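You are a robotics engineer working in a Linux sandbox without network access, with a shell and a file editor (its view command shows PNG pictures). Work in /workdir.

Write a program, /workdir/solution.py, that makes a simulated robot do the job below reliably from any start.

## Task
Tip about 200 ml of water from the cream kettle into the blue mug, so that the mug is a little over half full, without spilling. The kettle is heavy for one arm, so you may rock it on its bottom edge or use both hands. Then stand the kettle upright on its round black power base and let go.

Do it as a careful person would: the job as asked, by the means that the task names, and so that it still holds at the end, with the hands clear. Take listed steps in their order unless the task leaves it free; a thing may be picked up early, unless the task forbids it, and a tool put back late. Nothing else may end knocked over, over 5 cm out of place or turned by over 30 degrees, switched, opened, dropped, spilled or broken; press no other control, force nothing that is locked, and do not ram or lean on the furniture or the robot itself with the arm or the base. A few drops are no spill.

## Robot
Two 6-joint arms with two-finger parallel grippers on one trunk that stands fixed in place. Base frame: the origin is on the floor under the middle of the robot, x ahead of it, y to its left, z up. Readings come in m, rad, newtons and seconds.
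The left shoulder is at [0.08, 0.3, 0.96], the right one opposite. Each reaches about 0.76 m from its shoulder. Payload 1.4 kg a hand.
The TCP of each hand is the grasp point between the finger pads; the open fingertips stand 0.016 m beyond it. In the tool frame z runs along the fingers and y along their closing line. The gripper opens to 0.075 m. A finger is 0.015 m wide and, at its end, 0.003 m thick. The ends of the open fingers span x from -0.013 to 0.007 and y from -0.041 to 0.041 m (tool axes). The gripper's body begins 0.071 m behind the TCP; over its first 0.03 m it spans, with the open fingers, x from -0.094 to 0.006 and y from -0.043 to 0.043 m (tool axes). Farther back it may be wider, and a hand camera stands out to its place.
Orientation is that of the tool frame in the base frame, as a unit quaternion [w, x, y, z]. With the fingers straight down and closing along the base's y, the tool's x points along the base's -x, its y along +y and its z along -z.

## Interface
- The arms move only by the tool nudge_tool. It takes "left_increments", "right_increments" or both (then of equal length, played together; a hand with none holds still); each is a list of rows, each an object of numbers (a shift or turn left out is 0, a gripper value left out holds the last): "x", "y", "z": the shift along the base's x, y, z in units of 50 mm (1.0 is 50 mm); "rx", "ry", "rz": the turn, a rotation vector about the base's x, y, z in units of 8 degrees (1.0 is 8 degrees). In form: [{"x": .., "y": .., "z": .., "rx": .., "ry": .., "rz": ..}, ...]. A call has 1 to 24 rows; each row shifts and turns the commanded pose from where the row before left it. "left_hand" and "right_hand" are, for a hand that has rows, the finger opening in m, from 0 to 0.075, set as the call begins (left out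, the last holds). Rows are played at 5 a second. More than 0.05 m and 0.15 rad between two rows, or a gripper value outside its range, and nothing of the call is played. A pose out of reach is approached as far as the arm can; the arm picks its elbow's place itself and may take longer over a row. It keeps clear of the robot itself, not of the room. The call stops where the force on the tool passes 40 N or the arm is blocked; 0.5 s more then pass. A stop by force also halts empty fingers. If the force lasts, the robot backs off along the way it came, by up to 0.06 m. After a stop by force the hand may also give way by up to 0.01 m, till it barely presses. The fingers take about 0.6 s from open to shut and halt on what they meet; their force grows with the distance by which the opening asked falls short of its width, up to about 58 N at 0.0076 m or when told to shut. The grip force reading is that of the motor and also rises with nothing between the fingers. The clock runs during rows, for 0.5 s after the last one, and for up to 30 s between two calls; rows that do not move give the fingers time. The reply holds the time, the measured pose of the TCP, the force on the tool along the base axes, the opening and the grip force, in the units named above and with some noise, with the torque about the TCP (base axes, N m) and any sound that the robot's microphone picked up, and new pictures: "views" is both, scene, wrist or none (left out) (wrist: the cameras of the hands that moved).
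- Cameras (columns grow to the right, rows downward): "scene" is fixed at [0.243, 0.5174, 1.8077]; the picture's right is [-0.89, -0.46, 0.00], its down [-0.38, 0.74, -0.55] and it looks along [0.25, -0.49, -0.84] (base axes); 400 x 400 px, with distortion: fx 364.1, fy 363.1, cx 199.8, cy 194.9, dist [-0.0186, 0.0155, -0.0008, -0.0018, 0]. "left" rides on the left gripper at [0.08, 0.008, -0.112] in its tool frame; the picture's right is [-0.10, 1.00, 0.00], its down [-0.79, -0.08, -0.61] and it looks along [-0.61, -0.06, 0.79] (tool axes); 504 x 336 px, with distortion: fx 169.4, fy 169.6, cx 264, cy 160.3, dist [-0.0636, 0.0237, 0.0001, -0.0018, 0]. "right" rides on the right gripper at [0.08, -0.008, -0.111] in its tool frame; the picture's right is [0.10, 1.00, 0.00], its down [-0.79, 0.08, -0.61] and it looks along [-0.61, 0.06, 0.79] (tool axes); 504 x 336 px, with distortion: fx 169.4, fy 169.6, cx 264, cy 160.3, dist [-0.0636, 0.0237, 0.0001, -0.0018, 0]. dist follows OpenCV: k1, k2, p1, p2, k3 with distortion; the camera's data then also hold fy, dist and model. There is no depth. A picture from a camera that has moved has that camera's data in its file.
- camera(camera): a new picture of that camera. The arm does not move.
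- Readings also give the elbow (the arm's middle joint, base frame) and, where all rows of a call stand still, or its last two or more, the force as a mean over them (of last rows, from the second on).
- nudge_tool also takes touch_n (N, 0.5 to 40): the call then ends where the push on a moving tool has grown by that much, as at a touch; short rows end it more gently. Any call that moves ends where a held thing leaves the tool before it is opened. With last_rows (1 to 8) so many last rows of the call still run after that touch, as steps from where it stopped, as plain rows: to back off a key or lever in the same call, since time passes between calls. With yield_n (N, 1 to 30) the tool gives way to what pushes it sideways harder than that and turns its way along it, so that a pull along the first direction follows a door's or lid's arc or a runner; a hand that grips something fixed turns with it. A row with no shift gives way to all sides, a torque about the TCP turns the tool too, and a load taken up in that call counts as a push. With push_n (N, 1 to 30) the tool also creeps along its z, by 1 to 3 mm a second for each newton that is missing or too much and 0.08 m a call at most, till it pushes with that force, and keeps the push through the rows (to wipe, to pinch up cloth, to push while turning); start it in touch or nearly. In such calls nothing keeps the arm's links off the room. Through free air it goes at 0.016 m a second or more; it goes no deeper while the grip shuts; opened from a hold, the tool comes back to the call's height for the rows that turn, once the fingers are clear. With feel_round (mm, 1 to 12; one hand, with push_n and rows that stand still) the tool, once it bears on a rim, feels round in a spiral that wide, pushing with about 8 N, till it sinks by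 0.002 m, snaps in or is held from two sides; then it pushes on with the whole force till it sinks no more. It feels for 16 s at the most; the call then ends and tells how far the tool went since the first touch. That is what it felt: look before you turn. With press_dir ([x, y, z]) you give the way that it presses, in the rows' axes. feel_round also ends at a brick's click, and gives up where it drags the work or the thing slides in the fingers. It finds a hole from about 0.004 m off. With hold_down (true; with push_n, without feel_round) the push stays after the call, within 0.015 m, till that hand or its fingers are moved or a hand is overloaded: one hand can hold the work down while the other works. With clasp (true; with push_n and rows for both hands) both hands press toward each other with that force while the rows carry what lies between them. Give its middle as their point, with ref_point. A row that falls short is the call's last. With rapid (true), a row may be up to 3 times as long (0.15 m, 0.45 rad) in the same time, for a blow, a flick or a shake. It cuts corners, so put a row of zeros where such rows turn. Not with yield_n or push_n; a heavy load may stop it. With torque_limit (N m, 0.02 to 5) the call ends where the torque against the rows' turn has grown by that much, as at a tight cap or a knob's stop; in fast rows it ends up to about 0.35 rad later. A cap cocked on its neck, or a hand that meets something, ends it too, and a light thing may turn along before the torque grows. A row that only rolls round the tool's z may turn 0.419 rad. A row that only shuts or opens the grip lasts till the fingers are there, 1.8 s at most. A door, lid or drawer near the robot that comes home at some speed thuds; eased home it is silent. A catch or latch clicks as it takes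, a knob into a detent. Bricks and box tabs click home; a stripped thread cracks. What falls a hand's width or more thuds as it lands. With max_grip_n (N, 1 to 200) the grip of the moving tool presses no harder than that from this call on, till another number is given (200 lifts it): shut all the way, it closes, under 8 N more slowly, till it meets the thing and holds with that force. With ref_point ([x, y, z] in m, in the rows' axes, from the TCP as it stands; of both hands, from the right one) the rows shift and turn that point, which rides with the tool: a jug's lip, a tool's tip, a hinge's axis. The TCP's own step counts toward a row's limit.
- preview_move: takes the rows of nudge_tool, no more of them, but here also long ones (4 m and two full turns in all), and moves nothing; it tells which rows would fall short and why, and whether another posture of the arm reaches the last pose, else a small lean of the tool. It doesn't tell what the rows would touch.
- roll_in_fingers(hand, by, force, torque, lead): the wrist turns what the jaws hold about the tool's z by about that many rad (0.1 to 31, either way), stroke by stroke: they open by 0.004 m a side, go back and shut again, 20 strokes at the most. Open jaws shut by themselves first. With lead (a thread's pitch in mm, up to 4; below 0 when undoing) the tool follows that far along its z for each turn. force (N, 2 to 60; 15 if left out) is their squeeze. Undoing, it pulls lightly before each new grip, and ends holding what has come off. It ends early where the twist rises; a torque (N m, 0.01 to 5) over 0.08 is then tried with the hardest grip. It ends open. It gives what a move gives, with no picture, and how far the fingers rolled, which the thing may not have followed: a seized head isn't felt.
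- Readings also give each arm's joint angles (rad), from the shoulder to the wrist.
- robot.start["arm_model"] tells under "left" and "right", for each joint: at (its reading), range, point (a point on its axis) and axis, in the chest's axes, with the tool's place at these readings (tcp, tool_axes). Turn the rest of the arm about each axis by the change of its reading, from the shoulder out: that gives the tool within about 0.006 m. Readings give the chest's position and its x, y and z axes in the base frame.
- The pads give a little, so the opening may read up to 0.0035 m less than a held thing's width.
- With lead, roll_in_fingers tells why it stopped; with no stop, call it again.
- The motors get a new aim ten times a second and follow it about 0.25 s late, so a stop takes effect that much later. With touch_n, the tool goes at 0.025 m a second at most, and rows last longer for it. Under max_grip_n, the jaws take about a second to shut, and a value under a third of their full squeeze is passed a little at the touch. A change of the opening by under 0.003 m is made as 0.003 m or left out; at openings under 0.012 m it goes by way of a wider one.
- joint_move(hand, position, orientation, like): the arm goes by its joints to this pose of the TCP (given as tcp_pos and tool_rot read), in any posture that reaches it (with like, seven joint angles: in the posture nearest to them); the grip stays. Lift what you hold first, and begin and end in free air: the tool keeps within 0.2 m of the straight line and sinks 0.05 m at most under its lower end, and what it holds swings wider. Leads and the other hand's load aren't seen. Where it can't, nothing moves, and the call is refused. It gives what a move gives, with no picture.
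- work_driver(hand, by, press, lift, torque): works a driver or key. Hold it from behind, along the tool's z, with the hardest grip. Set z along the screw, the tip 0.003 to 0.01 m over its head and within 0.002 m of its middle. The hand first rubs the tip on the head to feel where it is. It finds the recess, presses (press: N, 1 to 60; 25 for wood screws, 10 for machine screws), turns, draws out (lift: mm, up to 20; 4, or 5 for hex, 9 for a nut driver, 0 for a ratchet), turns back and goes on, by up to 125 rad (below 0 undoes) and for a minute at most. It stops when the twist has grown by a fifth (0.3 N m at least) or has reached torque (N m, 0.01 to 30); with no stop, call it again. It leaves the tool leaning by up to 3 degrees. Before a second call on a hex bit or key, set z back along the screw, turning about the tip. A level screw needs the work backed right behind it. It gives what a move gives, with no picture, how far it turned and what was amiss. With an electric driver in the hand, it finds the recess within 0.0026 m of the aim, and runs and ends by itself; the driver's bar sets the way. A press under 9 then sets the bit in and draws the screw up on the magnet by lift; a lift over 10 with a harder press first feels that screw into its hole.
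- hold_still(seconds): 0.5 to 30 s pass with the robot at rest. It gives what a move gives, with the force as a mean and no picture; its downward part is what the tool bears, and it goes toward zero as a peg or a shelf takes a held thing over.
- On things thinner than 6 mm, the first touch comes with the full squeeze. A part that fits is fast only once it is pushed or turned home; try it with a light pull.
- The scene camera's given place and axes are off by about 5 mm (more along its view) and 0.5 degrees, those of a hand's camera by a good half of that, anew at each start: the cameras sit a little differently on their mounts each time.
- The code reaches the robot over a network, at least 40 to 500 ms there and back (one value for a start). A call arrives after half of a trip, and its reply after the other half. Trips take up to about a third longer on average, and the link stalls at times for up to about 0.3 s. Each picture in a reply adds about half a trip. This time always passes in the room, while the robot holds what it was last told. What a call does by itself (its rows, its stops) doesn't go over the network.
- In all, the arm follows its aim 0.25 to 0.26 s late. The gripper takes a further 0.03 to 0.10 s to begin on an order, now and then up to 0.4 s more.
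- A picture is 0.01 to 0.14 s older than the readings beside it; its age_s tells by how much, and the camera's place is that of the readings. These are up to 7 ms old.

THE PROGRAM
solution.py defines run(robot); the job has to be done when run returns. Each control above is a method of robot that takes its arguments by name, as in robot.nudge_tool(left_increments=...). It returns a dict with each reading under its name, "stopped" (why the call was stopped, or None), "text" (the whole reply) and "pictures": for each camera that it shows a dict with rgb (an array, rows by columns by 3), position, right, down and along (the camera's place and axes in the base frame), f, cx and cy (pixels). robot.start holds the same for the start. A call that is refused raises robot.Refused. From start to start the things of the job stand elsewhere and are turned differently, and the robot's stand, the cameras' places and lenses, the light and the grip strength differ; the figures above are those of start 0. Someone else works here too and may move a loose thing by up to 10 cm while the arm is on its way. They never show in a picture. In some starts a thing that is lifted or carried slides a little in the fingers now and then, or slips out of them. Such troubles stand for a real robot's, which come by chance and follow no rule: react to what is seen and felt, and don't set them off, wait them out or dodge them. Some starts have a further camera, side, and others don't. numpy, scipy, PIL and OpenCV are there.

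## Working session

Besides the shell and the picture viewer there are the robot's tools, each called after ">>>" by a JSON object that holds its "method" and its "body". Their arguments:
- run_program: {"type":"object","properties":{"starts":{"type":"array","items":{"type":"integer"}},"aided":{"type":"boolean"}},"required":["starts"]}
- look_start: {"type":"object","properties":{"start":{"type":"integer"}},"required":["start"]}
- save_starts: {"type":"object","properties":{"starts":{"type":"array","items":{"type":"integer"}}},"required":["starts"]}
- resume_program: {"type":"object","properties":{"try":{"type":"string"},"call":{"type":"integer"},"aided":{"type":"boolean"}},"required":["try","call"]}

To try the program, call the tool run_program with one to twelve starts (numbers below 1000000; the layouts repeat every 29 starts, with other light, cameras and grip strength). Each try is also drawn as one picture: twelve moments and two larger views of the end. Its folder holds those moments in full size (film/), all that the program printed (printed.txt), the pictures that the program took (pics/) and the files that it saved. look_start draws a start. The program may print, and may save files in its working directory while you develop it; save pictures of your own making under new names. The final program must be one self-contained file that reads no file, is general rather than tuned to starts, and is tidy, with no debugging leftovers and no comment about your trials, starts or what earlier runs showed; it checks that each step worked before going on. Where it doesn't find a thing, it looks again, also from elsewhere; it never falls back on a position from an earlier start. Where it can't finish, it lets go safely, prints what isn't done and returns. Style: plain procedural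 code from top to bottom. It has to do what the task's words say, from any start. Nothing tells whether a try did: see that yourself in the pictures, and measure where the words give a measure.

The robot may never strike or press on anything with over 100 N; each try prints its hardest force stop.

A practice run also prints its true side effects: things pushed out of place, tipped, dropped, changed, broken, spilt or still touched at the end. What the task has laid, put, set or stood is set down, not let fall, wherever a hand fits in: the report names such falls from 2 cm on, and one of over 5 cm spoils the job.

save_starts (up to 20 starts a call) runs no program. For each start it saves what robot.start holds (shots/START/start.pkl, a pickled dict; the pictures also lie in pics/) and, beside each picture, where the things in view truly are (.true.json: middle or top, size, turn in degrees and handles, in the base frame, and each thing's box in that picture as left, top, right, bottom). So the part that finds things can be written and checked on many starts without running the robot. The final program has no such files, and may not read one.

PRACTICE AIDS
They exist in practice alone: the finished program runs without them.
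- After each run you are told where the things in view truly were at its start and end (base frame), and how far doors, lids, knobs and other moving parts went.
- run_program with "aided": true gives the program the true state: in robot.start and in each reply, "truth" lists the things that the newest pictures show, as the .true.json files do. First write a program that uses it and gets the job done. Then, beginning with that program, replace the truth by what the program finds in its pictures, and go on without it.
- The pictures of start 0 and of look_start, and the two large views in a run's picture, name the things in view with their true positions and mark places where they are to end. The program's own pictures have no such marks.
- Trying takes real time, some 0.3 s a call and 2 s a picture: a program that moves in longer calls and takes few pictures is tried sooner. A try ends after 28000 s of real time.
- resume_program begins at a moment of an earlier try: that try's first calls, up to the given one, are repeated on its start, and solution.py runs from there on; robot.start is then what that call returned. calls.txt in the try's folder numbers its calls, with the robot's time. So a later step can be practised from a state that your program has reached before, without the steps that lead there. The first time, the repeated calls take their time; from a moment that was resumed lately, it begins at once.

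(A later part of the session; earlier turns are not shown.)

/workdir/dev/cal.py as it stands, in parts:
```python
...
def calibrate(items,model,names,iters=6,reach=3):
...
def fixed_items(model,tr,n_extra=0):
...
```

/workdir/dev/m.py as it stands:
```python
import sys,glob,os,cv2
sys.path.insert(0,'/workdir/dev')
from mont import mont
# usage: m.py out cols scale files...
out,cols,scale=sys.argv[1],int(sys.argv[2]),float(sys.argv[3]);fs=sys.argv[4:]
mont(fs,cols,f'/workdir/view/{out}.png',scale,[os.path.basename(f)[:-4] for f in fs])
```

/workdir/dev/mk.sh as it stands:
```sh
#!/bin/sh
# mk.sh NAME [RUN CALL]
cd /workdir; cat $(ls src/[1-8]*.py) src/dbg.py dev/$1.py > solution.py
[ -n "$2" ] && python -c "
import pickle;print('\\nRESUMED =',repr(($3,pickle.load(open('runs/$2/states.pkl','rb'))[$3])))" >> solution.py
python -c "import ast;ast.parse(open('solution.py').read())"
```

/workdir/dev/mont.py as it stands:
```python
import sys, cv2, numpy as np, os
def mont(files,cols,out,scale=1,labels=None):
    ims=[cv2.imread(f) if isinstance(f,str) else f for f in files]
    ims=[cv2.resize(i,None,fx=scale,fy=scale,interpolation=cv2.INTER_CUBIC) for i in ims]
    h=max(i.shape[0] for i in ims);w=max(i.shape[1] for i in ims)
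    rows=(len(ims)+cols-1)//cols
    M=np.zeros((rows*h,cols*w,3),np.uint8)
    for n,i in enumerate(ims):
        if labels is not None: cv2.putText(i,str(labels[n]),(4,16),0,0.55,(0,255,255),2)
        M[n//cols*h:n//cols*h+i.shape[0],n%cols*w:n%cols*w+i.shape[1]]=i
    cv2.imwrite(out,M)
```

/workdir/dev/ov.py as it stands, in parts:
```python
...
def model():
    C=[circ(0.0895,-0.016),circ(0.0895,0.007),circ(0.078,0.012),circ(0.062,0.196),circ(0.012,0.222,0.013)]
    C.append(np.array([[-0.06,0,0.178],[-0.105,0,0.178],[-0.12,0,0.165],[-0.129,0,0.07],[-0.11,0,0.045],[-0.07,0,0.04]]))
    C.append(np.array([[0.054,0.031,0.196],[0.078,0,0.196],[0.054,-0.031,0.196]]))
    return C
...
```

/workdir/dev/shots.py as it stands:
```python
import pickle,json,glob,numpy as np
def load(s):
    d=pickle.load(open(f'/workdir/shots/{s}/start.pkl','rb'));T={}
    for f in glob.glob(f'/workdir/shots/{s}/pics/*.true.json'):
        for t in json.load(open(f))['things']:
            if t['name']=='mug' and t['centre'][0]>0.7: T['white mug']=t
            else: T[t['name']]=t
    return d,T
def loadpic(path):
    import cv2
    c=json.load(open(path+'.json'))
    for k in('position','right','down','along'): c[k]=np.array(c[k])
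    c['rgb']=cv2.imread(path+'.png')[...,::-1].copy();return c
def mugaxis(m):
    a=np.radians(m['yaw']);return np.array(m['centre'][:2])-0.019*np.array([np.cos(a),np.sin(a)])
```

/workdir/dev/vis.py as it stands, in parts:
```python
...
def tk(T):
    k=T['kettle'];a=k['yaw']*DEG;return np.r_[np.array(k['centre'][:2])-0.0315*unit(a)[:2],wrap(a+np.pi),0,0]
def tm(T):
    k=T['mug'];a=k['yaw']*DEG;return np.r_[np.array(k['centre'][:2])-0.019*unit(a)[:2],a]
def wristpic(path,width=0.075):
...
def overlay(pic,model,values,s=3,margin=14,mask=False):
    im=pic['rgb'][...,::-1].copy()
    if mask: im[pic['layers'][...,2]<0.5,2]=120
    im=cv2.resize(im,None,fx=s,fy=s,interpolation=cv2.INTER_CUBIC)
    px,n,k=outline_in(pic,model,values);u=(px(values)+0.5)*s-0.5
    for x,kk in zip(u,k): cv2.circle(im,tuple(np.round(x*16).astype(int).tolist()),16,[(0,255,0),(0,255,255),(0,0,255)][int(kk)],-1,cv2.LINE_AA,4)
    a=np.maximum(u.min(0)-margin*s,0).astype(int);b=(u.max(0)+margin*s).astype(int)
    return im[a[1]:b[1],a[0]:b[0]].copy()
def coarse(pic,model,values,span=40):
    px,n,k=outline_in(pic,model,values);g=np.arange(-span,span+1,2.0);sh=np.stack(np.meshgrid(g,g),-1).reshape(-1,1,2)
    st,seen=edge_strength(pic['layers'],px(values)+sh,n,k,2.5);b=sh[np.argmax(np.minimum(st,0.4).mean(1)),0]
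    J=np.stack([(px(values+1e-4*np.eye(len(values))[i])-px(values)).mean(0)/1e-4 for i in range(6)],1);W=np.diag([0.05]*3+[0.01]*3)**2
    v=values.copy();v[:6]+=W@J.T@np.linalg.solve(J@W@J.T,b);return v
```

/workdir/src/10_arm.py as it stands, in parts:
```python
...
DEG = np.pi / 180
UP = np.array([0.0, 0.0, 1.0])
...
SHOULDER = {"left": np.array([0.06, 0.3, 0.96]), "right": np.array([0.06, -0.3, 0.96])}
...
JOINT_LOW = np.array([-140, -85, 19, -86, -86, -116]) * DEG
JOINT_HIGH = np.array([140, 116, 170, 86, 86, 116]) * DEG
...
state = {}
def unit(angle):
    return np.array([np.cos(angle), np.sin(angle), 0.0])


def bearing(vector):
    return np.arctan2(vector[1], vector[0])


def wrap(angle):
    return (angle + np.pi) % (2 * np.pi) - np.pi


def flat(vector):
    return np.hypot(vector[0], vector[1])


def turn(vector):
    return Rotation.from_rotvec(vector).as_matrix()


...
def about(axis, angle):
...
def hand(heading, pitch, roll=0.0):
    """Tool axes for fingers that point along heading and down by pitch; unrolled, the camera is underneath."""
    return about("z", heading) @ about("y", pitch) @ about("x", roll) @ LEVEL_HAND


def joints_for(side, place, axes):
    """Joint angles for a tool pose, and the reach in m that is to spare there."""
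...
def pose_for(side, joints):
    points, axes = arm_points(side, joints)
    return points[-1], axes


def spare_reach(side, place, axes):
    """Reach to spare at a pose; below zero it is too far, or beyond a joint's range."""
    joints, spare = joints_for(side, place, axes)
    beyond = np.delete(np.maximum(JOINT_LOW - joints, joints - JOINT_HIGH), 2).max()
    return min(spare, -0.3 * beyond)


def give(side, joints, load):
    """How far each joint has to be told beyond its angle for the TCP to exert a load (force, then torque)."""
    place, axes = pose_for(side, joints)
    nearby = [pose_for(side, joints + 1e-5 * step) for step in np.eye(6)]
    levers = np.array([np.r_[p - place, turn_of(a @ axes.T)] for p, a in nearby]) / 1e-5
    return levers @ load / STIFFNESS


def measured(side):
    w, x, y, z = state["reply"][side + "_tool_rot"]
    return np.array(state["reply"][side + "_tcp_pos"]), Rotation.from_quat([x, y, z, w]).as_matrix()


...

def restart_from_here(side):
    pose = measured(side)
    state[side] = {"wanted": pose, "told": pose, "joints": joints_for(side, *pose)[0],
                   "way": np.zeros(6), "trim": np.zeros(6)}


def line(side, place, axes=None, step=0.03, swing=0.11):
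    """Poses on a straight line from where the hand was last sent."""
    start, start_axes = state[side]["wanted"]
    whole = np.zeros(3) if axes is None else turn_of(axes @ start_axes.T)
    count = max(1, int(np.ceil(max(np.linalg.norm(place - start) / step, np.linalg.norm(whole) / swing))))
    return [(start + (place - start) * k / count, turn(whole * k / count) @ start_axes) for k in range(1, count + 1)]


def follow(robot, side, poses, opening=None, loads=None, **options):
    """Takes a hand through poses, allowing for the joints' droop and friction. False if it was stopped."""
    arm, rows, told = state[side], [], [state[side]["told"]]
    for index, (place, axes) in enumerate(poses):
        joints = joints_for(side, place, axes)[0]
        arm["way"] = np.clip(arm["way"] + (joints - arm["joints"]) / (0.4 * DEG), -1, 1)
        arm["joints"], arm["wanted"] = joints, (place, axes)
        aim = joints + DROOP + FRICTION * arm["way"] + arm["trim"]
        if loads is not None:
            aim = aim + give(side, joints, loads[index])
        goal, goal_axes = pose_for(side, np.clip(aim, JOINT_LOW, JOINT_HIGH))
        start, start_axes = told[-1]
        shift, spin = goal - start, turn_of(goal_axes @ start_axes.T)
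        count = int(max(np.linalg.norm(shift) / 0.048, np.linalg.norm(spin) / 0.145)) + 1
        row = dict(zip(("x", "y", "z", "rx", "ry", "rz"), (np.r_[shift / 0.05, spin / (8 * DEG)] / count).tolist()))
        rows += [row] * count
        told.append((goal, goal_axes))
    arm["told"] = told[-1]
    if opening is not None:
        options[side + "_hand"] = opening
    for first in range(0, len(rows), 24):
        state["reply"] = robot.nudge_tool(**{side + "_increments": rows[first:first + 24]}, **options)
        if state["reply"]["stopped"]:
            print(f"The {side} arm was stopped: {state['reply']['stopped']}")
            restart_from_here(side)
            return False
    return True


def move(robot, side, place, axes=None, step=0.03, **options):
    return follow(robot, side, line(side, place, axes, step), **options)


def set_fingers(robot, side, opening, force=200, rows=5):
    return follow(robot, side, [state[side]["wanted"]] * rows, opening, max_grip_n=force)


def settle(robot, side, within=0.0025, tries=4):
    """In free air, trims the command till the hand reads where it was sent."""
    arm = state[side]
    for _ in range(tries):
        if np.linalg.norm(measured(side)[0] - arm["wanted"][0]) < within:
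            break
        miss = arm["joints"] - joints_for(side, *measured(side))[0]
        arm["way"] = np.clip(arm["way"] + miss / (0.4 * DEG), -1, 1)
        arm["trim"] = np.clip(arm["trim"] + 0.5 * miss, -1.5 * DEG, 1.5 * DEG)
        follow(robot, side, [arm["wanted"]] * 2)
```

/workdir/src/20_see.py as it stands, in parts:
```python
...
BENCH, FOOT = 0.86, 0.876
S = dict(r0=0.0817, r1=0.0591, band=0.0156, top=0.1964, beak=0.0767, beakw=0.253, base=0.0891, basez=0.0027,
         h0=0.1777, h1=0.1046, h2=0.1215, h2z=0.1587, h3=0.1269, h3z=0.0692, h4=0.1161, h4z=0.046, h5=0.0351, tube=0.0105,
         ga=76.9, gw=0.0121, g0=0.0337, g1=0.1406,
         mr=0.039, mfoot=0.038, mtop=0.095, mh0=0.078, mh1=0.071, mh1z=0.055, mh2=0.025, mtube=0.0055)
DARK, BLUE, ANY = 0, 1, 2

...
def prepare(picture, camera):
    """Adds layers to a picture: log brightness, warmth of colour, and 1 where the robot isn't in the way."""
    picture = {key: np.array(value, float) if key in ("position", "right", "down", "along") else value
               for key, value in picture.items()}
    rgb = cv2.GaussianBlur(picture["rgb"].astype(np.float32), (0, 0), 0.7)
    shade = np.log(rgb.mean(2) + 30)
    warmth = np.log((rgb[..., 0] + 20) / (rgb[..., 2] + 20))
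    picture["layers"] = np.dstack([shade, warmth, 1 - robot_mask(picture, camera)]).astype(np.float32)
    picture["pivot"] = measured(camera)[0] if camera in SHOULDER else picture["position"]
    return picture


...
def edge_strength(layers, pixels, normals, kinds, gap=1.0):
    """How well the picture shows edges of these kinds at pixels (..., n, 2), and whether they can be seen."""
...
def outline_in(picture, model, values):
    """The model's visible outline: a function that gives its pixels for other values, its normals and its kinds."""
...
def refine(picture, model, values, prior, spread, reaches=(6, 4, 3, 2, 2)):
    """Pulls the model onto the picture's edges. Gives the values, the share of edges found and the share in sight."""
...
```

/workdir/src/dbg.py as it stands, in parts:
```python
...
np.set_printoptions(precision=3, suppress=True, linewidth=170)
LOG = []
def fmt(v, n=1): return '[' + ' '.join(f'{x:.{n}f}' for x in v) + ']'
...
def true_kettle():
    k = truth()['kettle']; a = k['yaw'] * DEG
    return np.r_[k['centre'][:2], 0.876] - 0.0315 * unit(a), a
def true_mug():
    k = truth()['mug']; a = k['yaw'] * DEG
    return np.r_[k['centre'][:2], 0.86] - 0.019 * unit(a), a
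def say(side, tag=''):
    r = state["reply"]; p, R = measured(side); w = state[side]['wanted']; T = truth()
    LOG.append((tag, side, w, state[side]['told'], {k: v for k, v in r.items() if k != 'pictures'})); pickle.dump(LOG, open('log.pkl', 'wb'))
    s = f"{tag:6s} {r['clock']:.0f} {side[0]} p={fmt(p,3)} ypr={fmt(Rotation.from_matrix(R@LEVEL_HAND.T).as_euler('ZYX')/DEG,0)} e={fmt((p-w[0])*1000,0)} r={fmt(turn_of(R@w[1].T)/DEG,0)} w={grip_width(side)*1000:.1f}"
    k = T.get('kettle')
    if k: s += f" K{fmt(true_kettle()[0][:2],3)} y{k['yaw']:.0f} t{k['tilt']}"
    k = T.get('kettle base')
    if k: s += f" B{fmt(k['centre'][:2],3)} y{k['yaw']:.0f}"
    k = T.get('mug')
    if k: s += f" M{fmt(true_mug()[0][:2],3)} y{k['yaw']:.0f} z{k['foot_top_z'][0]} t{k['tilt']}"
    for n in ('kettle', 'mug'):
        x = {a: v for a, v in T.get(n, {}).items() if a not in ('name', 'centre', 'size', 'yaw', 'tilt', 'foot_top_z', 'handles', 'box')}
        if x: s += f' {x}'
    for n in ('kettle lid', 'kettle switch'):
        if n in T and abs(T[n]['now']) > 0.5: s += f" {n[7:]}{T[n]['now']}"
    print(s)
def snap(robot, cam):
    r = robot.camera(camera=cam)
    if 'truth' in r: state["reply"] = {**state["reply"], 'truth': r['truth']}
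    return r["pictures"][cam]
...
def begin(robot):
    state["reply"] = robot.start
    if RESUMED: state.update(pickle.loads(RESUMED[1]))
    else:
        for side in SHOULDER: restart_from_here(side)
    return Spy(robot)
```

View /workdir/view/a.png

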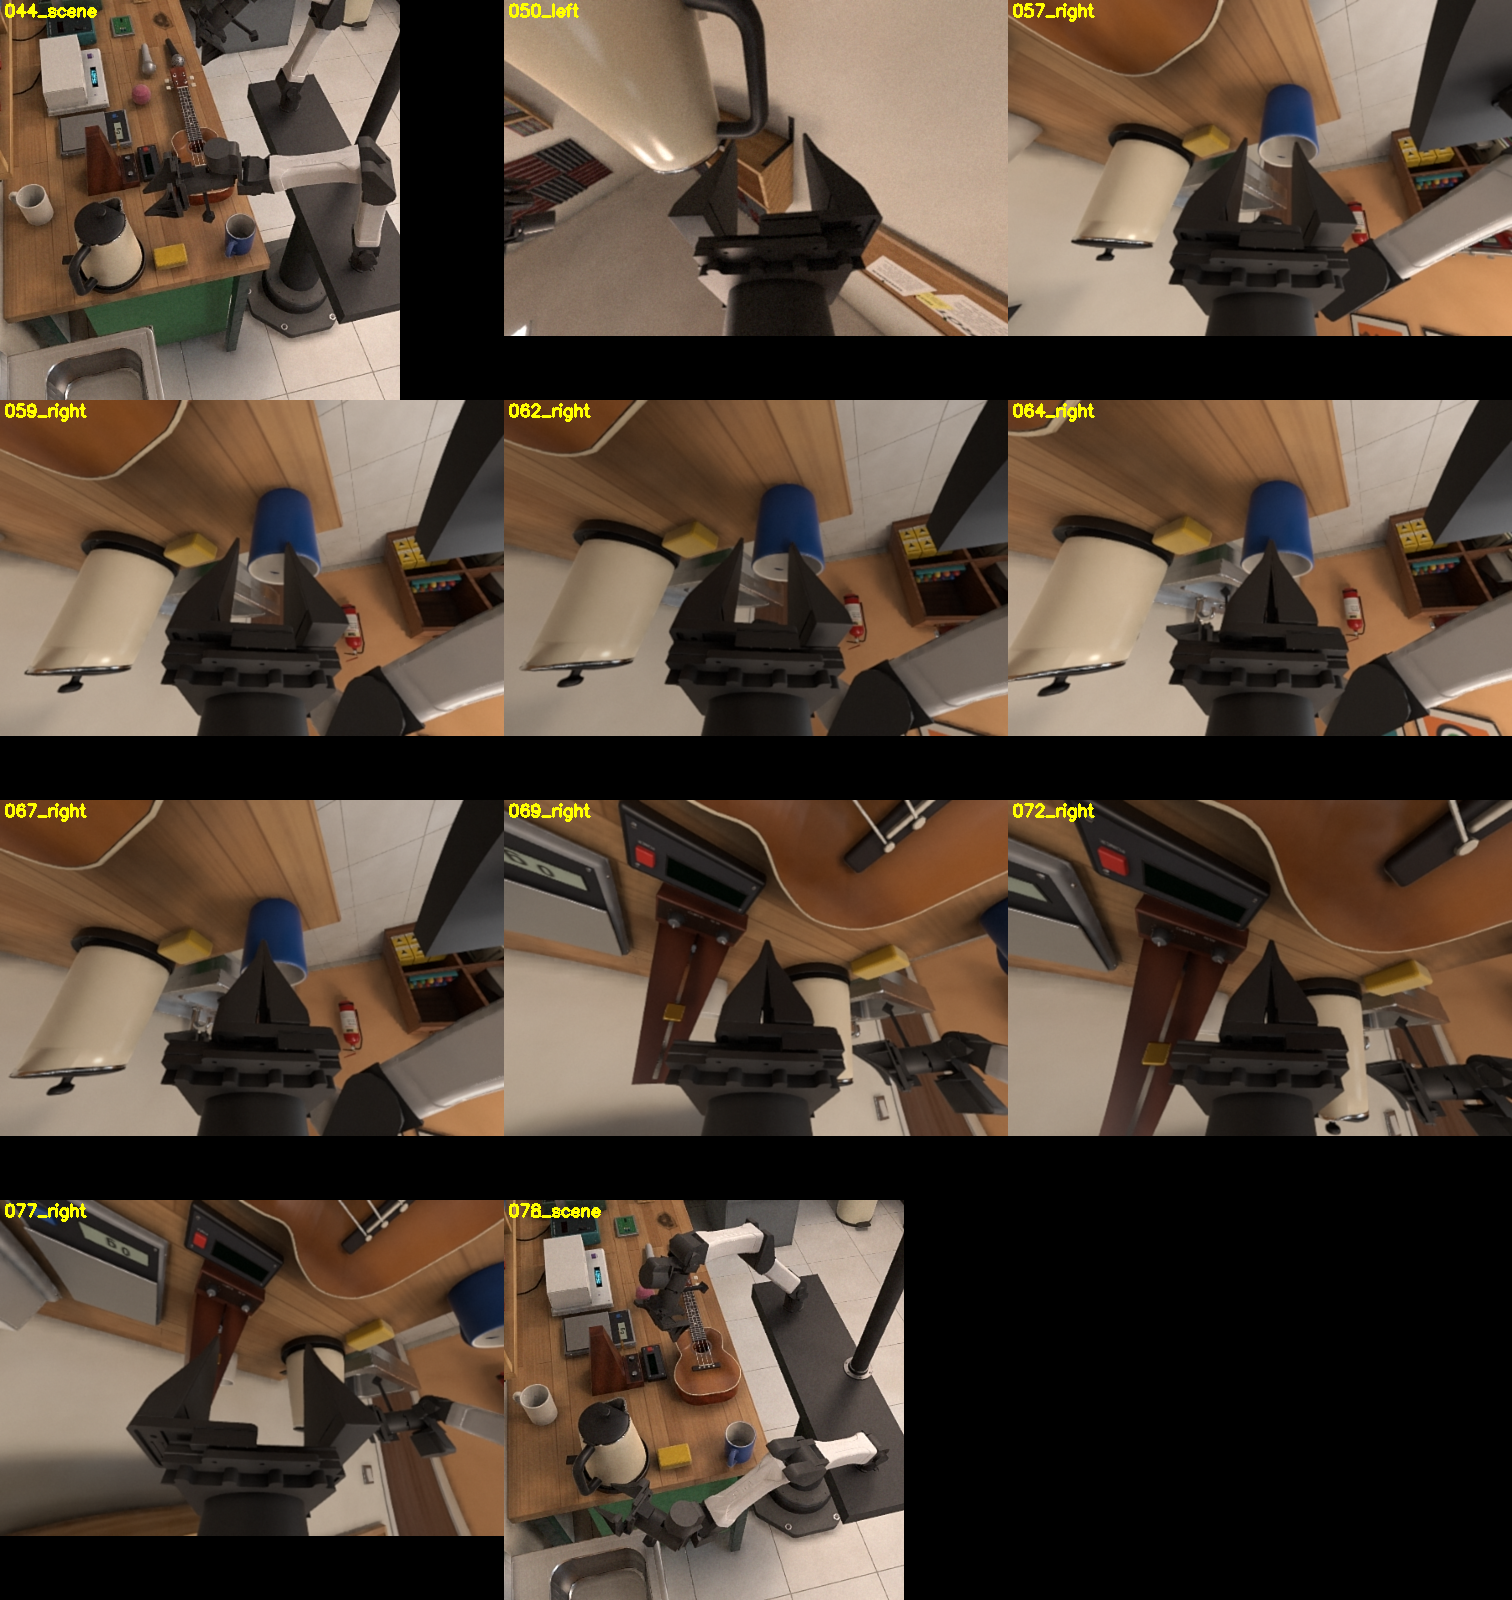

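```bash
cd /workdir; cat > /tmp/t.py <<'E'
exec(open('/workdir/dev/vis.py').read())
for z in (0.938,0.975):
  print(z,[(p,round(max(d for d in np.arange(0.3,0.8,0.002) if spare_reach('right',np.array([0.06+d,-0.3,z]),hand(0,p*DEG))>0.008),3)) for p in range(20,91,10)])
seen=set()
for s in range(40):
    d,T=load(s)
    if 'mug' not in T or 'kettle' not in T: print(s,'hidden');continue
    m=tm(T);k=tk(T);b=k[2]-np.pi/2;key=tuple(np.round(m,2))
    if key in seen: continue
    seen.add(key)
    B=about('z',b)[:2,:2];g=k[:2]+B@[-0.205,-0.15]
    print(s,'A' if b>0.3 else 'B',m[:2],'bench',(m[:2]-k[:2])@B,'h',round(wrap(m[2]-b)/DEG),'L %.3f R %.3f'%tuple(flat(m[:2]-SHOULDER[x][:2]) for x in SHOULDER),' goal L %.3f R %.3f'%tuple(flat(g-SHOULDER[x][:2]) for x in SHOULDER))
E
python /tmp/t.py
```

```text
0.938 [(20, np.float64(0.728)), (30, np.float64(0.694)), (40, np.float64(0.656)), (50, np.float64(0.612)), (60, np.float64(0.564)), (70, np.float64(0.518)), (80, np.float64(0.474)), (90, np.float64(0.416))]
0.975 [(20, np.float64(0.718)), (30, np.float64(0.684)), (40, np.float64(0.64)), (50, np.float64(0.594)), (60, np.float64(0.546)), (70, np.float64(0.5)), (80, np.float64(0.45)), (90, np.float64(0.372))]
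0 A [ 0.453  -0.0663] bench [-0.3863  0.0644] h 137 L 0.537 R 0.457  goal L 0.778 R 0.705
1 A [ 0.4203 -0.1278] bench [-0.4027  0.0943] h -24 L 0.559 R 0.399  goal L 0.815 R 0.687
2 A [ 0.4376 -0.1164] bench [-0.3825  0.0901] h 0 L 0.562 R 0.420  goal L 0.815 R 0.687
3 A [ 0.3987 -0.1485] bench [-0.4326  0.095 ] h -4 L 0.562 R 0.371  goal L 0.815 R 0.687
4 A [ 0.501  -0.0721] bench [-0.3063  0.0766] h -141 L 0.577 R 0.496  goal L 0.815 R 0.687
5 A [ 0.5066 -0.1187] bench [-0.3352  0.0397] h 56 L 0.612 R 0.482  goal L 0.815 R 0.687
6 B [0.3693 0.1739] bench [-0.3907  0.0554] h 48 L 0.334 R 0.566  goal L 0.596 R 0.563
7 A [ 0.4587 -0.025 ] bench [-0.3531  0.0896] h -173 L 0.514 R 0.484  goal L 0.778 R 0.705
8 A [ 0.4674 -0.0938] bench [-0.3956  0.0348] h 171 L 0.567 R 0.457  goal L 0.778 R 0.705
9 A [ 0.5105 -0.1525] bench [-0.3563  0.013 ] h -75 L 0.639 R 0.474  goal L 0.815 R 0.687
10 B [0.4388 0.0956] bench [-0.3212  0.0771] h -61 L 0.430 R 0.548  goal L 0.657 R 0.523
11 B [0.4195 0.2125] bench [-0.3905  0.094 ] h -120 L 0.370 R 0.626  goal L 0.638 R 0.608
12 A [ 0.5336 -0.1348] bench [-0.3275  0.0092] h -81 L 0.643 R 0.502  goal L 0.815 R 0.687
13 B [0.3947 0.175 ] bench [-0.3653  0.0565] h -128 L 0.357 R 0.581  goal L 0.596 R 0.563
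14 B [0.399  0.1318] bench [-0.361   0.0633] h -51 L 0.378 R 0.549  goal L 0.625 R 0.541
15 B [0.4051 0.1126] bench [-0.3549  0.0441] h -55 L 0.393 R 0.538  goal L 0.625 R 0.541
16 A [ 0.5091 -0.1199] bench [-0.3343  0.0371] h -167 L 0.615 R 0.484  goal L 0.815 R 0.687
17 B [ 0.4626 -0.0389] bench [-0.2974 -0.0074] h 145 L 0.526 R 0.480  goal L 0.691 R 0.509
18 B [0.4155 0.1357] bench [-0.3445  0.0672] h 167 L 0.392 R 0.562  goal L 0.625 R 0.541
19 A [ 0.5105 -0.1639] bench [-0.3644  0.005 ] h 25 L 0.647 R 0.471  goal L 0.815 R 0.687
20 B [0.4416 0.1092] bench [-0.3184  0.0907] h -140 L 0.427 R 0.559  goal L 0.657 R 0.523
21 B [ 0.4197 -0.0239] bench [-0.3403  0.0076] h 83 L 0.484 R 0.453  goal L 0.691 R 0.509
22 A [ 0.4619 -0.1486] bench [-0.388   0.0501] h 108 L 0.602 R 0.429  goal L 0.815 R 0.687
23 B [ 0.4529 -0.006 ] bench [-0.3071  0.0255] h -174 L 0.498 R 0.491  goal L 0.691 R 0.509
24 A [ 0.5635 -0.1323] bench [-0.3047 -0.0101] h 86 L 0.664 R 0.531  goal L 0.815 R 0.687
25 A [ 0.5113 -0.0831] bench [-0.3068  0.0615] h -142 L 0.592 R 0.501  goal L 0.815 R 0.687
26 B [0.4589 0.1023] bench [-0.3011  0.0338] h -173 L 0.445 R 0.567  goal L 0.625 R 0.541
27 B [0.4171 0.0327] bench [-0.3429  0.0642] h 154 L 0.446 R 0.488  goal L 0.691 R 0.509
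28 A [ 0.4657 -0.1471] bench [-0.3843  0.0486] h -102 L 0.604 R 0.434  goal L 0.815 R 0.687
```

```bash
cd /workdir; python - <<'E'
s=open('src/20_see.py').read()
s=s.replace('''    shade = np.log(rgb.mean(2) + 30)
    warmth = np.log((rgb[..., 0] + 20) / (rgb[..., 2] + 20))
''','''    light = cv2.GaussianBlur(rgb.mean(2), (0, 0), 12) + 30
    shade, warmth = rgb.mean(2) / light, (rgb[..., 0] - rgb[..., 2]) / light
''').replace("log brightness, warmth of colour,","brightness and warmth of colour against the light nearby,")
open('src/20_see.py','w').write(s)
E
cat > /tmp/t.py <<'E'
exec(open('/workdir/dev/cal.py').read())
ims=[]
for n,m,w in (('057',(0.369,0.174,48),.04),('059',(0.378,0.190,48),.04),('067',(0.387,0.195,54),0)):
    pic=wristpic(f'runs/019_start6/pics/{n}_right',w);pr=np.r_[np.zeros(6),m[0],m[1],m[2]*DEG];sp=np.r_[[0.05]*3,[0.01]*3,0,0,0]
    v=coarse(pic,standing_mug,pr,24);v,q,s=refine(pic,standing_mug,v,pr,sp);print(v[:3]/DEG,v[3:6]*1000,q,s);ims.append(overlay(pic,standing_mug,v,4))
for s in (0,1,2,3,4,5,7,8,9):
    d,T=load(s);state['reply']=d;pic=prepare(d['pictures']['scene'],'scene');pr=np.r_[np.zeros(6),tm(T)];sp=np.r_[[0.008]*3,[0.005]*3,0,0,0]
    v=coarse(pic,standing_mug,pr,8);v,q,s=refine(pic,standing_mug,v,pr,sp);print(round(q,2),round(s,2),end='; ');ims.append(overlay(pic,standing_mug,v,6,8))
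mont(ims,4,'view/a.png')
E
python /tmp/t.py
```

```text
[ 0.7271 -1.7113  0.6972] [-4.8565  7.4412 -1.7689] 0.9016048631053638 0.782608695652174
[ 0.9167 -1.252  -0.0376] [ 2.9394 23.1577 -2.9985] 0.9780831353119268 0.7014925373134329
[ 0.8544 -0.3687  0.5988] [-3.4267  8.7311 -1.842 ] 0.9048159034769788 0.5147058823529411
0.78 1.0; 0.68 1.0; 0.65 1.0; 0.72 1.0; 0.75 1.0; 0.8 1.0; 0.66 1.0; 0.84 1.0; 0.71 1.0; 
```

View /workdir/view/a.png

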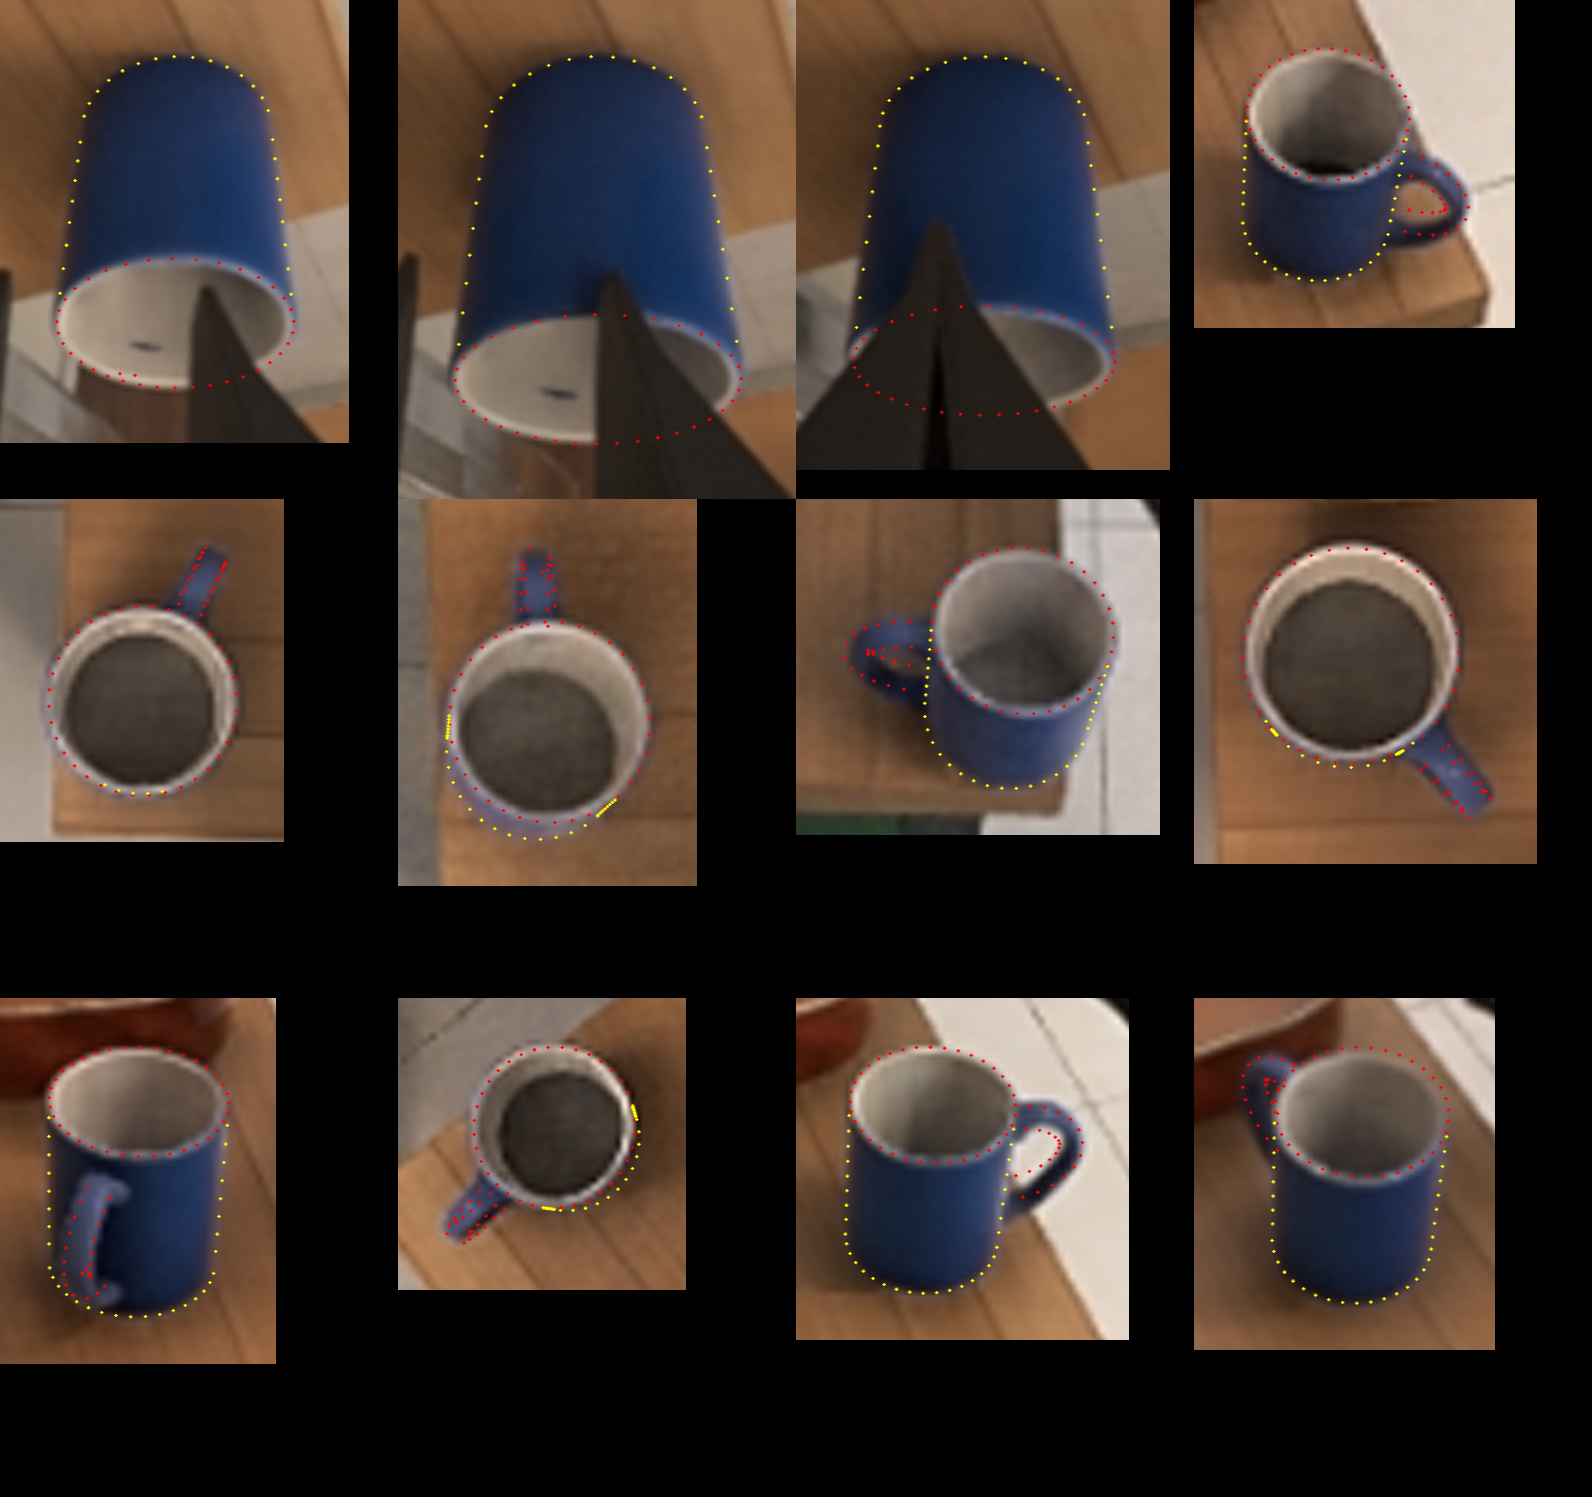

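```bash
cd /workdir; cat > /tmp/t.py <<'E'
exec(open('/workdir/dev/cal.py').read())
S['mh1z']=0.05;S['mh2']=0.028;S['mtube']=0.006
items=fixed_items(standing_mug,tm)
for n,m,w in (('057',(0.369,0.174,48),.04),('059',(0.378,0.190,48),.04),('067',(0.387,0.195,54),0)):
    pic=wristpic(f'runs/019_start6/pics/{n}_right',w);pr=np.r_[np.zeros(6),m[0],m[1],m[2]*DEG];sp=np.r_[[0.05]*3,[0.01]*3,0,0,0]
    v=coarse(pic,standing_mug,pr,24);v,q,s=refine(pic,standing_mug,v,pr,sp);items.append(dict(pic=pic,prior=pr,spread=sp,v=v,w=1.0))
print(len(items));calibrate(items,standing_mug,['mr','mfoot','mh1','mh1z','mh2','mtube'],4)
items=fixed_items(standing_kettle,tk)
calibrate(items,standing_kettle,'r0 r1 band top beak beakw base basez h0 h1 h2 h2z h3 h3z h4 h4z h5 tube ga gw g0 g1'.split(),3)
E
python /tmp/t.py
python - <<'E'
s=open('/workdir/src/10_arm.py').read()
a=s.index('def spare_reach');b=s.index('def give')
s=s[:a]+'''def joints_to(side, place, axes):
    """As joints_for, but for a true pose: allows for the error last seen in the hand's reading."""
    error = state[side]["error"]
    return joints_for(side, place - error[3:], turn(-error[:3]) @ axes)


def spare_reach(side, place, axes):
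    """Reach to spare at a pose; below zero it is too far, or beyond a joint's range."""
    joints, spare = joints_to(side, place, axes)
    beyond = np.delete(np.maximum(JOINT_LOW - joints, joints - JOINT_HIGH), 2).max()
    return min(spare, -0.3 * beyond)


'''+s[b:]
a=s.index('def restart_from_here');b=s.index('def line')
s=s[:a]+'''def corrected(side, place, axes):
    error = state[side]["error"]
    return place + error[3:], turn(error[:3]) @ axes


def actual(side):
    return corrected(side, *measured(side))


def sent(side):
    return corrected(side, *pose_for(side, state[side]["joints"]))


def restart_from_here(side):
    state.setdefault(side, {"error": np.zeros(6)}).update(
        told=measured(side), joints=joints_for(side, *measured(side))[0], way=np.zeros(6), trim=np.zeros(6))


'''+s[b:]
s=s.replace('start, start_axes = state[side]["wanted"]','start, start_axes = sent(side)')
s=s.replace('''        joints = joints_for(side, place, axes)[0]
        arm["way"]''','''        joints = joints_to(side, place, axes)[0]
        arm["way"]''').replace('arm["joints"], arm["wanted"] = joints, (place, axes)','arm["joints"] = joints')
s=s.replace('[state[side]["wanted"]] * rows','[sent(side)] * rows').replace('measured(side)[0] - arm["wanted"][0]','actual(side)[0] - sent(side)[0]').replace('[arm["wanted"]] * 2','[sent(side)] * 2')
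open('/workdir/src/10_arm.py','w').write(s)
d=open('/workdir/src/dbg.py').read()
d=d.replace("p, R = measured(side); w = state[side]['wanted']","p, R = actual(side); w = sent(side)")
open('/workdir/src/dbg.py','w').write(d)
E
grep -n wanted src/*.py
```

```text
63
0 0.765 0.521
1 0.79 0.552
2 0.799 0.548
3 0.804 0.556
{'mr': 0.0395, 'mfoot': 0.0369, 'mh1': 0.0708, 'mh1z': 0.0531, 'mh2': 0.0318, 'mtube': 0.006}
0 0.758 0.528
1 0.766 0.54
2 0.768 0.544
{'r0': 0.0815, 'r1': 0.0594, 'band': 0.016, 'top': 0.196, 'beak': 0.0767, 'beakw': 0.2496, 'base': 0.0896, 'basez': 0.0031, 'h0': 0.1778, 'h1': 0.1052, 'h2': 0.1217, 'h2z': 0.1591, 'h3': 0.1268, 'h3z': 0.0691, 'h4': 0.1163, 'h4z': 0.0465, 'h5': 0.0358, 'tube': 0.0109, 'ga': 77.0633, 'gw': 0.0128, 'g0': 0.034, 'g1': 0.1404}
```

```bash
cd /workdir; python - <<'E'
s=open('src/20_see.py').read()
old=s[s.index("S = dict("):s.index("DARK, BLUE")]
new='''S = dict(r0=0.0815, r1=0.0594, band=0.016, top=0.196, beak=0.0767, beakw=0.25, base=0.0896, basez=0.003,
         h0=0.1778, h1=0.1052, h2=0.1217, h2z=0.159, h3=0.1268, h3z=0.069, h4=0.1163, h4z=0.0465, h5=0.0358, tube=0.0109,
         ga=77.0, gw=0.0128, g0=0.034, g1=0.1404,
         mr=0.0393, mfoot=0.037, mtop=0.095, mh1=0.0708, mh1z=0.053, mh2=0.0318, mtube=0.006)
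'''
s=s.replace(old,new)
s=s.rstrip()+'''


def slide_into_place(picture, model, values, spread, span):
    """Slides the outline over the picture, by up to span pixels, to where it fits best."""
    pixels, normals, kinds = outline_in(picture, model, values)
    here, steps = pixels(values), np.arange(-span, span + 1, 2.0)
    shifts = np.stack(np.meshgrid(steps, steps), -1).reshape(-1, 1, 2)
    strength = edge_strength(picture["layers"], here + shifts, normals, kinds, 2.5)[0]
    best = shifts[np.argmax(np.minimum(strength, 0.4).mean(1)), 0]
    slopes = np.stack([(pixels(values + 1e-4 * step) - here).mean(0) / 1e-4 for step in np.eye(len(values))], 1)
    weighted = slopes * spread**2
    return values + weighted.T @ np.linalg.solve(weighted @ slopes.T, best)


def look_by_hand(robot, side, model, guess, spread, span=30, doubt=1.0):
    """Fits a thing in a hand's picture and learns the error of that hand's reading. None if it isn't there."""
    picture = prepare(snap(robot, side), side)
    prior = np.r_[state[side]["error"], guess]
    spread = np.r_[doubt * np.repeat([3 * DEG, 0.01], 3), spread]
    values = slide_into_place(picture, model, prior, spread, span)
    values, found, in_sight = refine(picture, model, values, prior, spread)
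    print(f'  fit {side} rot{fmt(values[:3] / DEG)} sh{fmt(values[3:6] * 1000)} d{fmt((values[6:] - guess) * 1000, 0)} q={found:.2f} s={in_sight:.2f}')
    FITS.append((picture, model.__name__, values, prior, spread)); pickle.dump(FITS, open('fits.pkl', 'wb'))
    if found < 0.4 or in_sight < 0.25:
        return None
    state[side]["error"] = values[:6]
    return values[6:]
'''
open('src/20_see.py','w').write(s)
E
sed -i 's/^LOG = \[\]/LOG = []; FITS = []/' src/dbg.py
cat > dev/e11.py <<'E'

def run(robot):
    robot = begin(robot); snap(robot, 'scene')
    c, a = true_kettle(); m, ma = true_mug(); phi = a + np.pi
    for side in SHOULDER:
        p, R = measured(side); q = Rotation.from_matrix(R).as_quat()
        state['reply'] = robot.joint_move(hand=side, position=(p + 0.01 * UP).tolist(), orientation=q[[3, 0, 1, 2]].tolist())
        restart_from_here(side); state[side]['told'] = (p + 0.01 * UP, R)
    bar = c + 0.123 * unit(a) + 0.12 * UP; R = hand(phi + 85 * DEG, -10 * DEG)
    move(robot, 'left', np.array([0.55, 0.38, 1.12]), hand(0, 10 * DEG))
    move(robot, 'left', bar - 0.10 * R[:, 2] + 0.04 * UP, R); say('left', 'pre')
    side = 'right'; goal = c + 0.25 * unit(phi); goal[2] = BENCH
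    h0 = bearing(m - SHOULDER[side]); h1 = bearing(goal - SHOULDER[side])
    def pinch(m, h, p=50): return m + 0.036 * unit(h - np.pi / 2) + 0.006 * unit(h) + 0.081 * UP, hand(h, p * DEG)
    p, R = pinch(m, h0); print(spare_reach(side, p + 0.04 * UP, R))
    move(robot, side, p - 0.08 * unit(h0) + 0.05 * UP, R, opening=0.04); say(side, 'look')
    look_by_hand(robot, side, standing_mug, np.r_[m[:2], ma], [0, 0, 0])
    move(robot, side, p + 0.04 * UP, R, step=0.015); settle(robot, side); say(side, 'over')
    look_by_hand(robot, side, standing_mug, np.r_[m[:2], ma], [0, 0, 0], 8, 0.3)
    move(robot, side, p, R, step=0.008); say(side, 'down'); look_by_hand(robot, side, standing_mug, np.r_[m[:2], ma], [0, 0, 0], 4, 0.3)
    set_fingers(robot, side, 0.0, force=30); say(side, 'grip'); snap(robot, side)
    p, R = sent(side); L = np.r_[0, 0, 3.0, 0, 0, 0]
    P = line(side, p + 0.045 * UP, step=0.01); follow(robot, side, P, loads=[L] * len(P)); say(side, 'lift'); snap(robot, side)
    p, R = pinch(goal, h1); print(spare_reach(side, p, R))
    P = line(side, p + 0.04 * UP, R, step=0.015); follow(robot, side, P, loads=[L] * len(P)); say(side, 'there'); snap(robot, side)
    P = line(side, p - 0.004 * UP, R, step=0.006); follow(robot, side, P, loads=[L * (1 - (k + 1) / len(P)) for k in range(len(P))]); say(side, 'set'); snap(robot, side)
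    set_fingers(robot, side, 0.04); say(side, 'open')
    move(robot, side, p + 0.05 * UP, step=0.012)
    move(robot, side, goal + 0.17 * UP - 0.02 * unit(h1) + 0.08 * unit(phi), hand(h1, 60 * DEG), opening=0.075); say(side, 'watch'); snap(robot, side); snap(robot, 'scene')
E
dev/mk.sh e11
```

```text
(no output)
```

>>> {"method": "resume_program", "body": {"try": "018_start6", "call": 32, "aided": true}}

```text
start 6: the program ran to its end; ended at 93 s after 24 calls; force stops 0; side effects: kettle base was pushed out of place; mug blue was pushed out of place; picture: runs/020_start6/film.png
truly, at the start (base frame, m): kettle middle [0.76, 0.087, 0.974], turned -90.0 degrees; mug middle [0.382, 0.188, 0.907], turned 48.0 degrees; kettle base middle [0.76, 0.118, 0.871], turned -90.0 degrees; ukulele a string middle [0.394, -0.227, 0.929], slid to -0.0 (shut 0.0, open 0.003); ukulele e string middle [0.405, -0.227, 0.929], slid to -0.0 (shut 0.0, open 0.003); ukulele c string middle [0.417, -0.228, 0.929], slid to -0.0 (shut 0.0, open 0.003); ukulele a peg middle [0.362, -0.427, 0.898], turned to 0.0 degrees (shut -180.0, open 180.0); ukulele g string middle [0.428, -0.228, 0.929], slid to -0.0 (shut 0.0, open 0.003); ukulele e peg middle [0.36, -0.463, 0.898], turned to 0.0 degrees (shut -180.0, open 180.0); ukulele g peg middle [0.446, -0.43, 0.898], turned to -0.0 degrees (shut -180.0, open 180.0); cleaning sponge middle [0.56, 0.18, 0.875]; ukulele middle [0.41, -0.241, 0.894], turned 178.0 degrees; ukulele c peg middle [0.445, -0.466, 0.898], turned to -0.0 degrees (shut -180.0, open 180.0); foam windscreen middle [0.54, -0.43, 0.889]; bench tuner middle [0.56, -0.15, 0.87], turned -90.0 degrees; hand microphone middle [0.39, -0.629,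 0.884], turned 95.0 degrees
truly, at the end (base frame, m): kettle middle [0.731, 0.184, 0.974], turned 51.0 degrees; mug middle [0.582, -0.038, 0.907], turned 5.0 degrees; kettle base middle [0.713, 0.155, 0.871], turned -84.0 degrees; metronome rod middle [0.641, -0.13, 0.99], turned to -0.0 degrees (shut -30.0, open 30.0); ukulele middle [0.409, -0.242, 0.894], turned 178.0 degrees; kettle lid middle [0.713, 0.163, 1.075], turned to -0.0 degrees (shut 0.0, open 82.0); ukulele g string middle [0.427, -0.23, 0.929], slid to -0.0 (shut 0.0, open 0.003); ukulele c string middle [0.416, -0.23, 0.929], slid to -0.0 (shut 0.0, open 0.003); bench tuner middle [0.56, -0.15, 0.87], turned -90.0 degrees; ukulele e string middle [0.404, -0.229, 0.929], slid to -0.0 (shut 0.0, open 0.003); ukulele a string middle [0.393, -0.229, 0.929], slid to -0.0 (shut 0.0, open 0.003); bench tuner power key middle [0.564, -0.196, 0.882], slid to -0.0 (shut 0.0, open 0.002); metronome run knob middle [0.622, -0.1, 0.896], turned to 0.0 degrees (shut 0.0, open 90.0); metronome tempo knob middle [0.622, -0.16, 0.896], turned to 135.0 degrees (shut 0.0, open 270.0); metronome middle [0.678, -0.13, 0.965], turned -90.0 degrees; kettle switch middle [0.821, 0.142, 0.898], turned to 0.0 degrees (shut 0.0, open 14.0)
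truly, parts that move: ukulele a string slides from 0 (shut) to 3 (open) mm: -0 at the start, -0 to -0 on the way, -0 at the end; ukulele e string slides from 0 (shut) to 3 (open) mm: -0 at the start, -0 to -0 on the way, -0 at the end; ukulele c string slides from 0 (shut) to 3 (open) mm: -0 at the start, -0 to -0 on the way, -0 at the end; ukulele a peg turns from -180 (shut) to 180 (open) degrees: 0 at the start, 0 to 0 on the way, 0 at the end; ukulele g string slides from 0 (shut) to 3 (open) mm: -0 at the start, -0 to -0 on the way, -0 at the end; ukulele e peg turns from -180 (shut) to 180 (open) degrees: 0 at the start, 0 to 0 on the way, 0 at the end; ukulele g peg turns from -180 (shut) to 180 (open) degrees: -0 at the start, -0 to -0 on the way, -0 at the end; ukulele c peg turns from -180 (shut) to 180 (open) degrees: -0 at the start, -0 to -0 on the way, -0 at the end
pre    66 l p=[0.718 0.325 1.020] ypr=[-44 -10 0] e=[-0 2 1] r=[-0 -1 -0] w=59.6 K[0.711 0.160] y51 t0 B[0.713 0.155] y-84 M[0.369 0.174] y48 z0.86 t0
0.024874360165926257
look   70 r p=[0.360 0.094 0.990] ypr=[57 49 -0] e=[1 2 -1] r=[0 -0 -0] w=40.0 K[0.711 0.160] y51 t0 B[0.713 0.155] y-84 M[0.369 0.174] y48 z0.86 t0
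  fit right rot[1.3 -1.0 0.5] sh[-3.4 5.9 0.1] d[0 0 0] q=0.92 s=0.91
over   72 r p=[0.403 0.161 0.980] ypr=[57 50 -0] e=[0 1 -1] r=[0 -0 0] w=40.0 K[0.711 0.160] y51 t0 B[0.713 0.155] y-84 M[0.369 0.174] y48 z0.86 t0
  fit right rot[1.8 -1.3 0.5] sh[-6.7 8.0 -1.6] d[0 0 0] q=0.90 s=0.84
down   74 r p=[0.402 0.162 0.940] ypr=[57 50 -0] e=[-1 2 -1] r=[0 -0 0] w=40.0 K[0.711 0.160] y51 t0 B[0.713 0.155] y-84 M[0.369 0.174] y48 z0.86 t0
  fit right rot[1.6 -1.4 0.4] sh[-7.5 8.7 -2.4] d[0 0 0] q=0.82 s=0.82
grip   77 r p=[0.401 0.162 0.939] ypr=[57 50 -0] e=[-1 2 -1] r=[0 -0 1] w=7.2 K[0.711 0.160] y51 t0 B[0.713 0.155] y-84 M[0.372 0.181] y38 z0.859 t2
lift   79 r p=[0.399 0.157 0.982] ypr=[57 51 -1] e=[-3 -2 -4] r=[-1 0 1] w=7.2 K[0.711 0.160] y51 t0 B[0.713 0.155] y-84 M[0.370 0.175] y38 z0.902 t0
0.03514839782606055
there  84 r p=[0.574 -0.068 0.979] ypr=[27 51 -1] e=[-2 -5 -2] r=[-1 1 -0] w=6.4 K[0.711 0.160] y51 t0 B[0.713 0.155] y-84 M[0.564 -0.039] y6 z0.899 t5
set    86 r p=[0.570 -0.070 0.938] ypr=[27 52 -1] e=[-6 -7 1] r=[-1 1 -0] w=6.4 K[0.711 0.160] y51 t0 B[0.713 0.155] y-84 M[0.560 -0.041] y7 z0.859 t4
open   89 r p=[0.570 -0.070 0.938] ypr=[27 52 -1] e=[-6 -6 1] r=[-1 1 -0] w=40.4 K[0.711 0.160] y51 t0 B[0.713 0.155] y-84 M[0.563 -0.040] y5 z0.86 t0
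watch  92 r p=[0.489 -0.107 1.027] ypr=[28 60 -0] e=[3 -1 -3] r=[-0 -0 0] w=75.2 K[0.711 0.160] y51 t0 B[0.713 0.155] y-84 M[0.563 -0.040] y5 z0.86 t0
```

```bash
cd /workdir; python dev/m.py a 3 1 $(ls runs/020_start6/pics/*.png | tail -6); tail -3 runs/020_start6/calls.txt
```

```text
54 92.1 s nudge_tool
55 92.3 s camera
56 92.5 s camera
```

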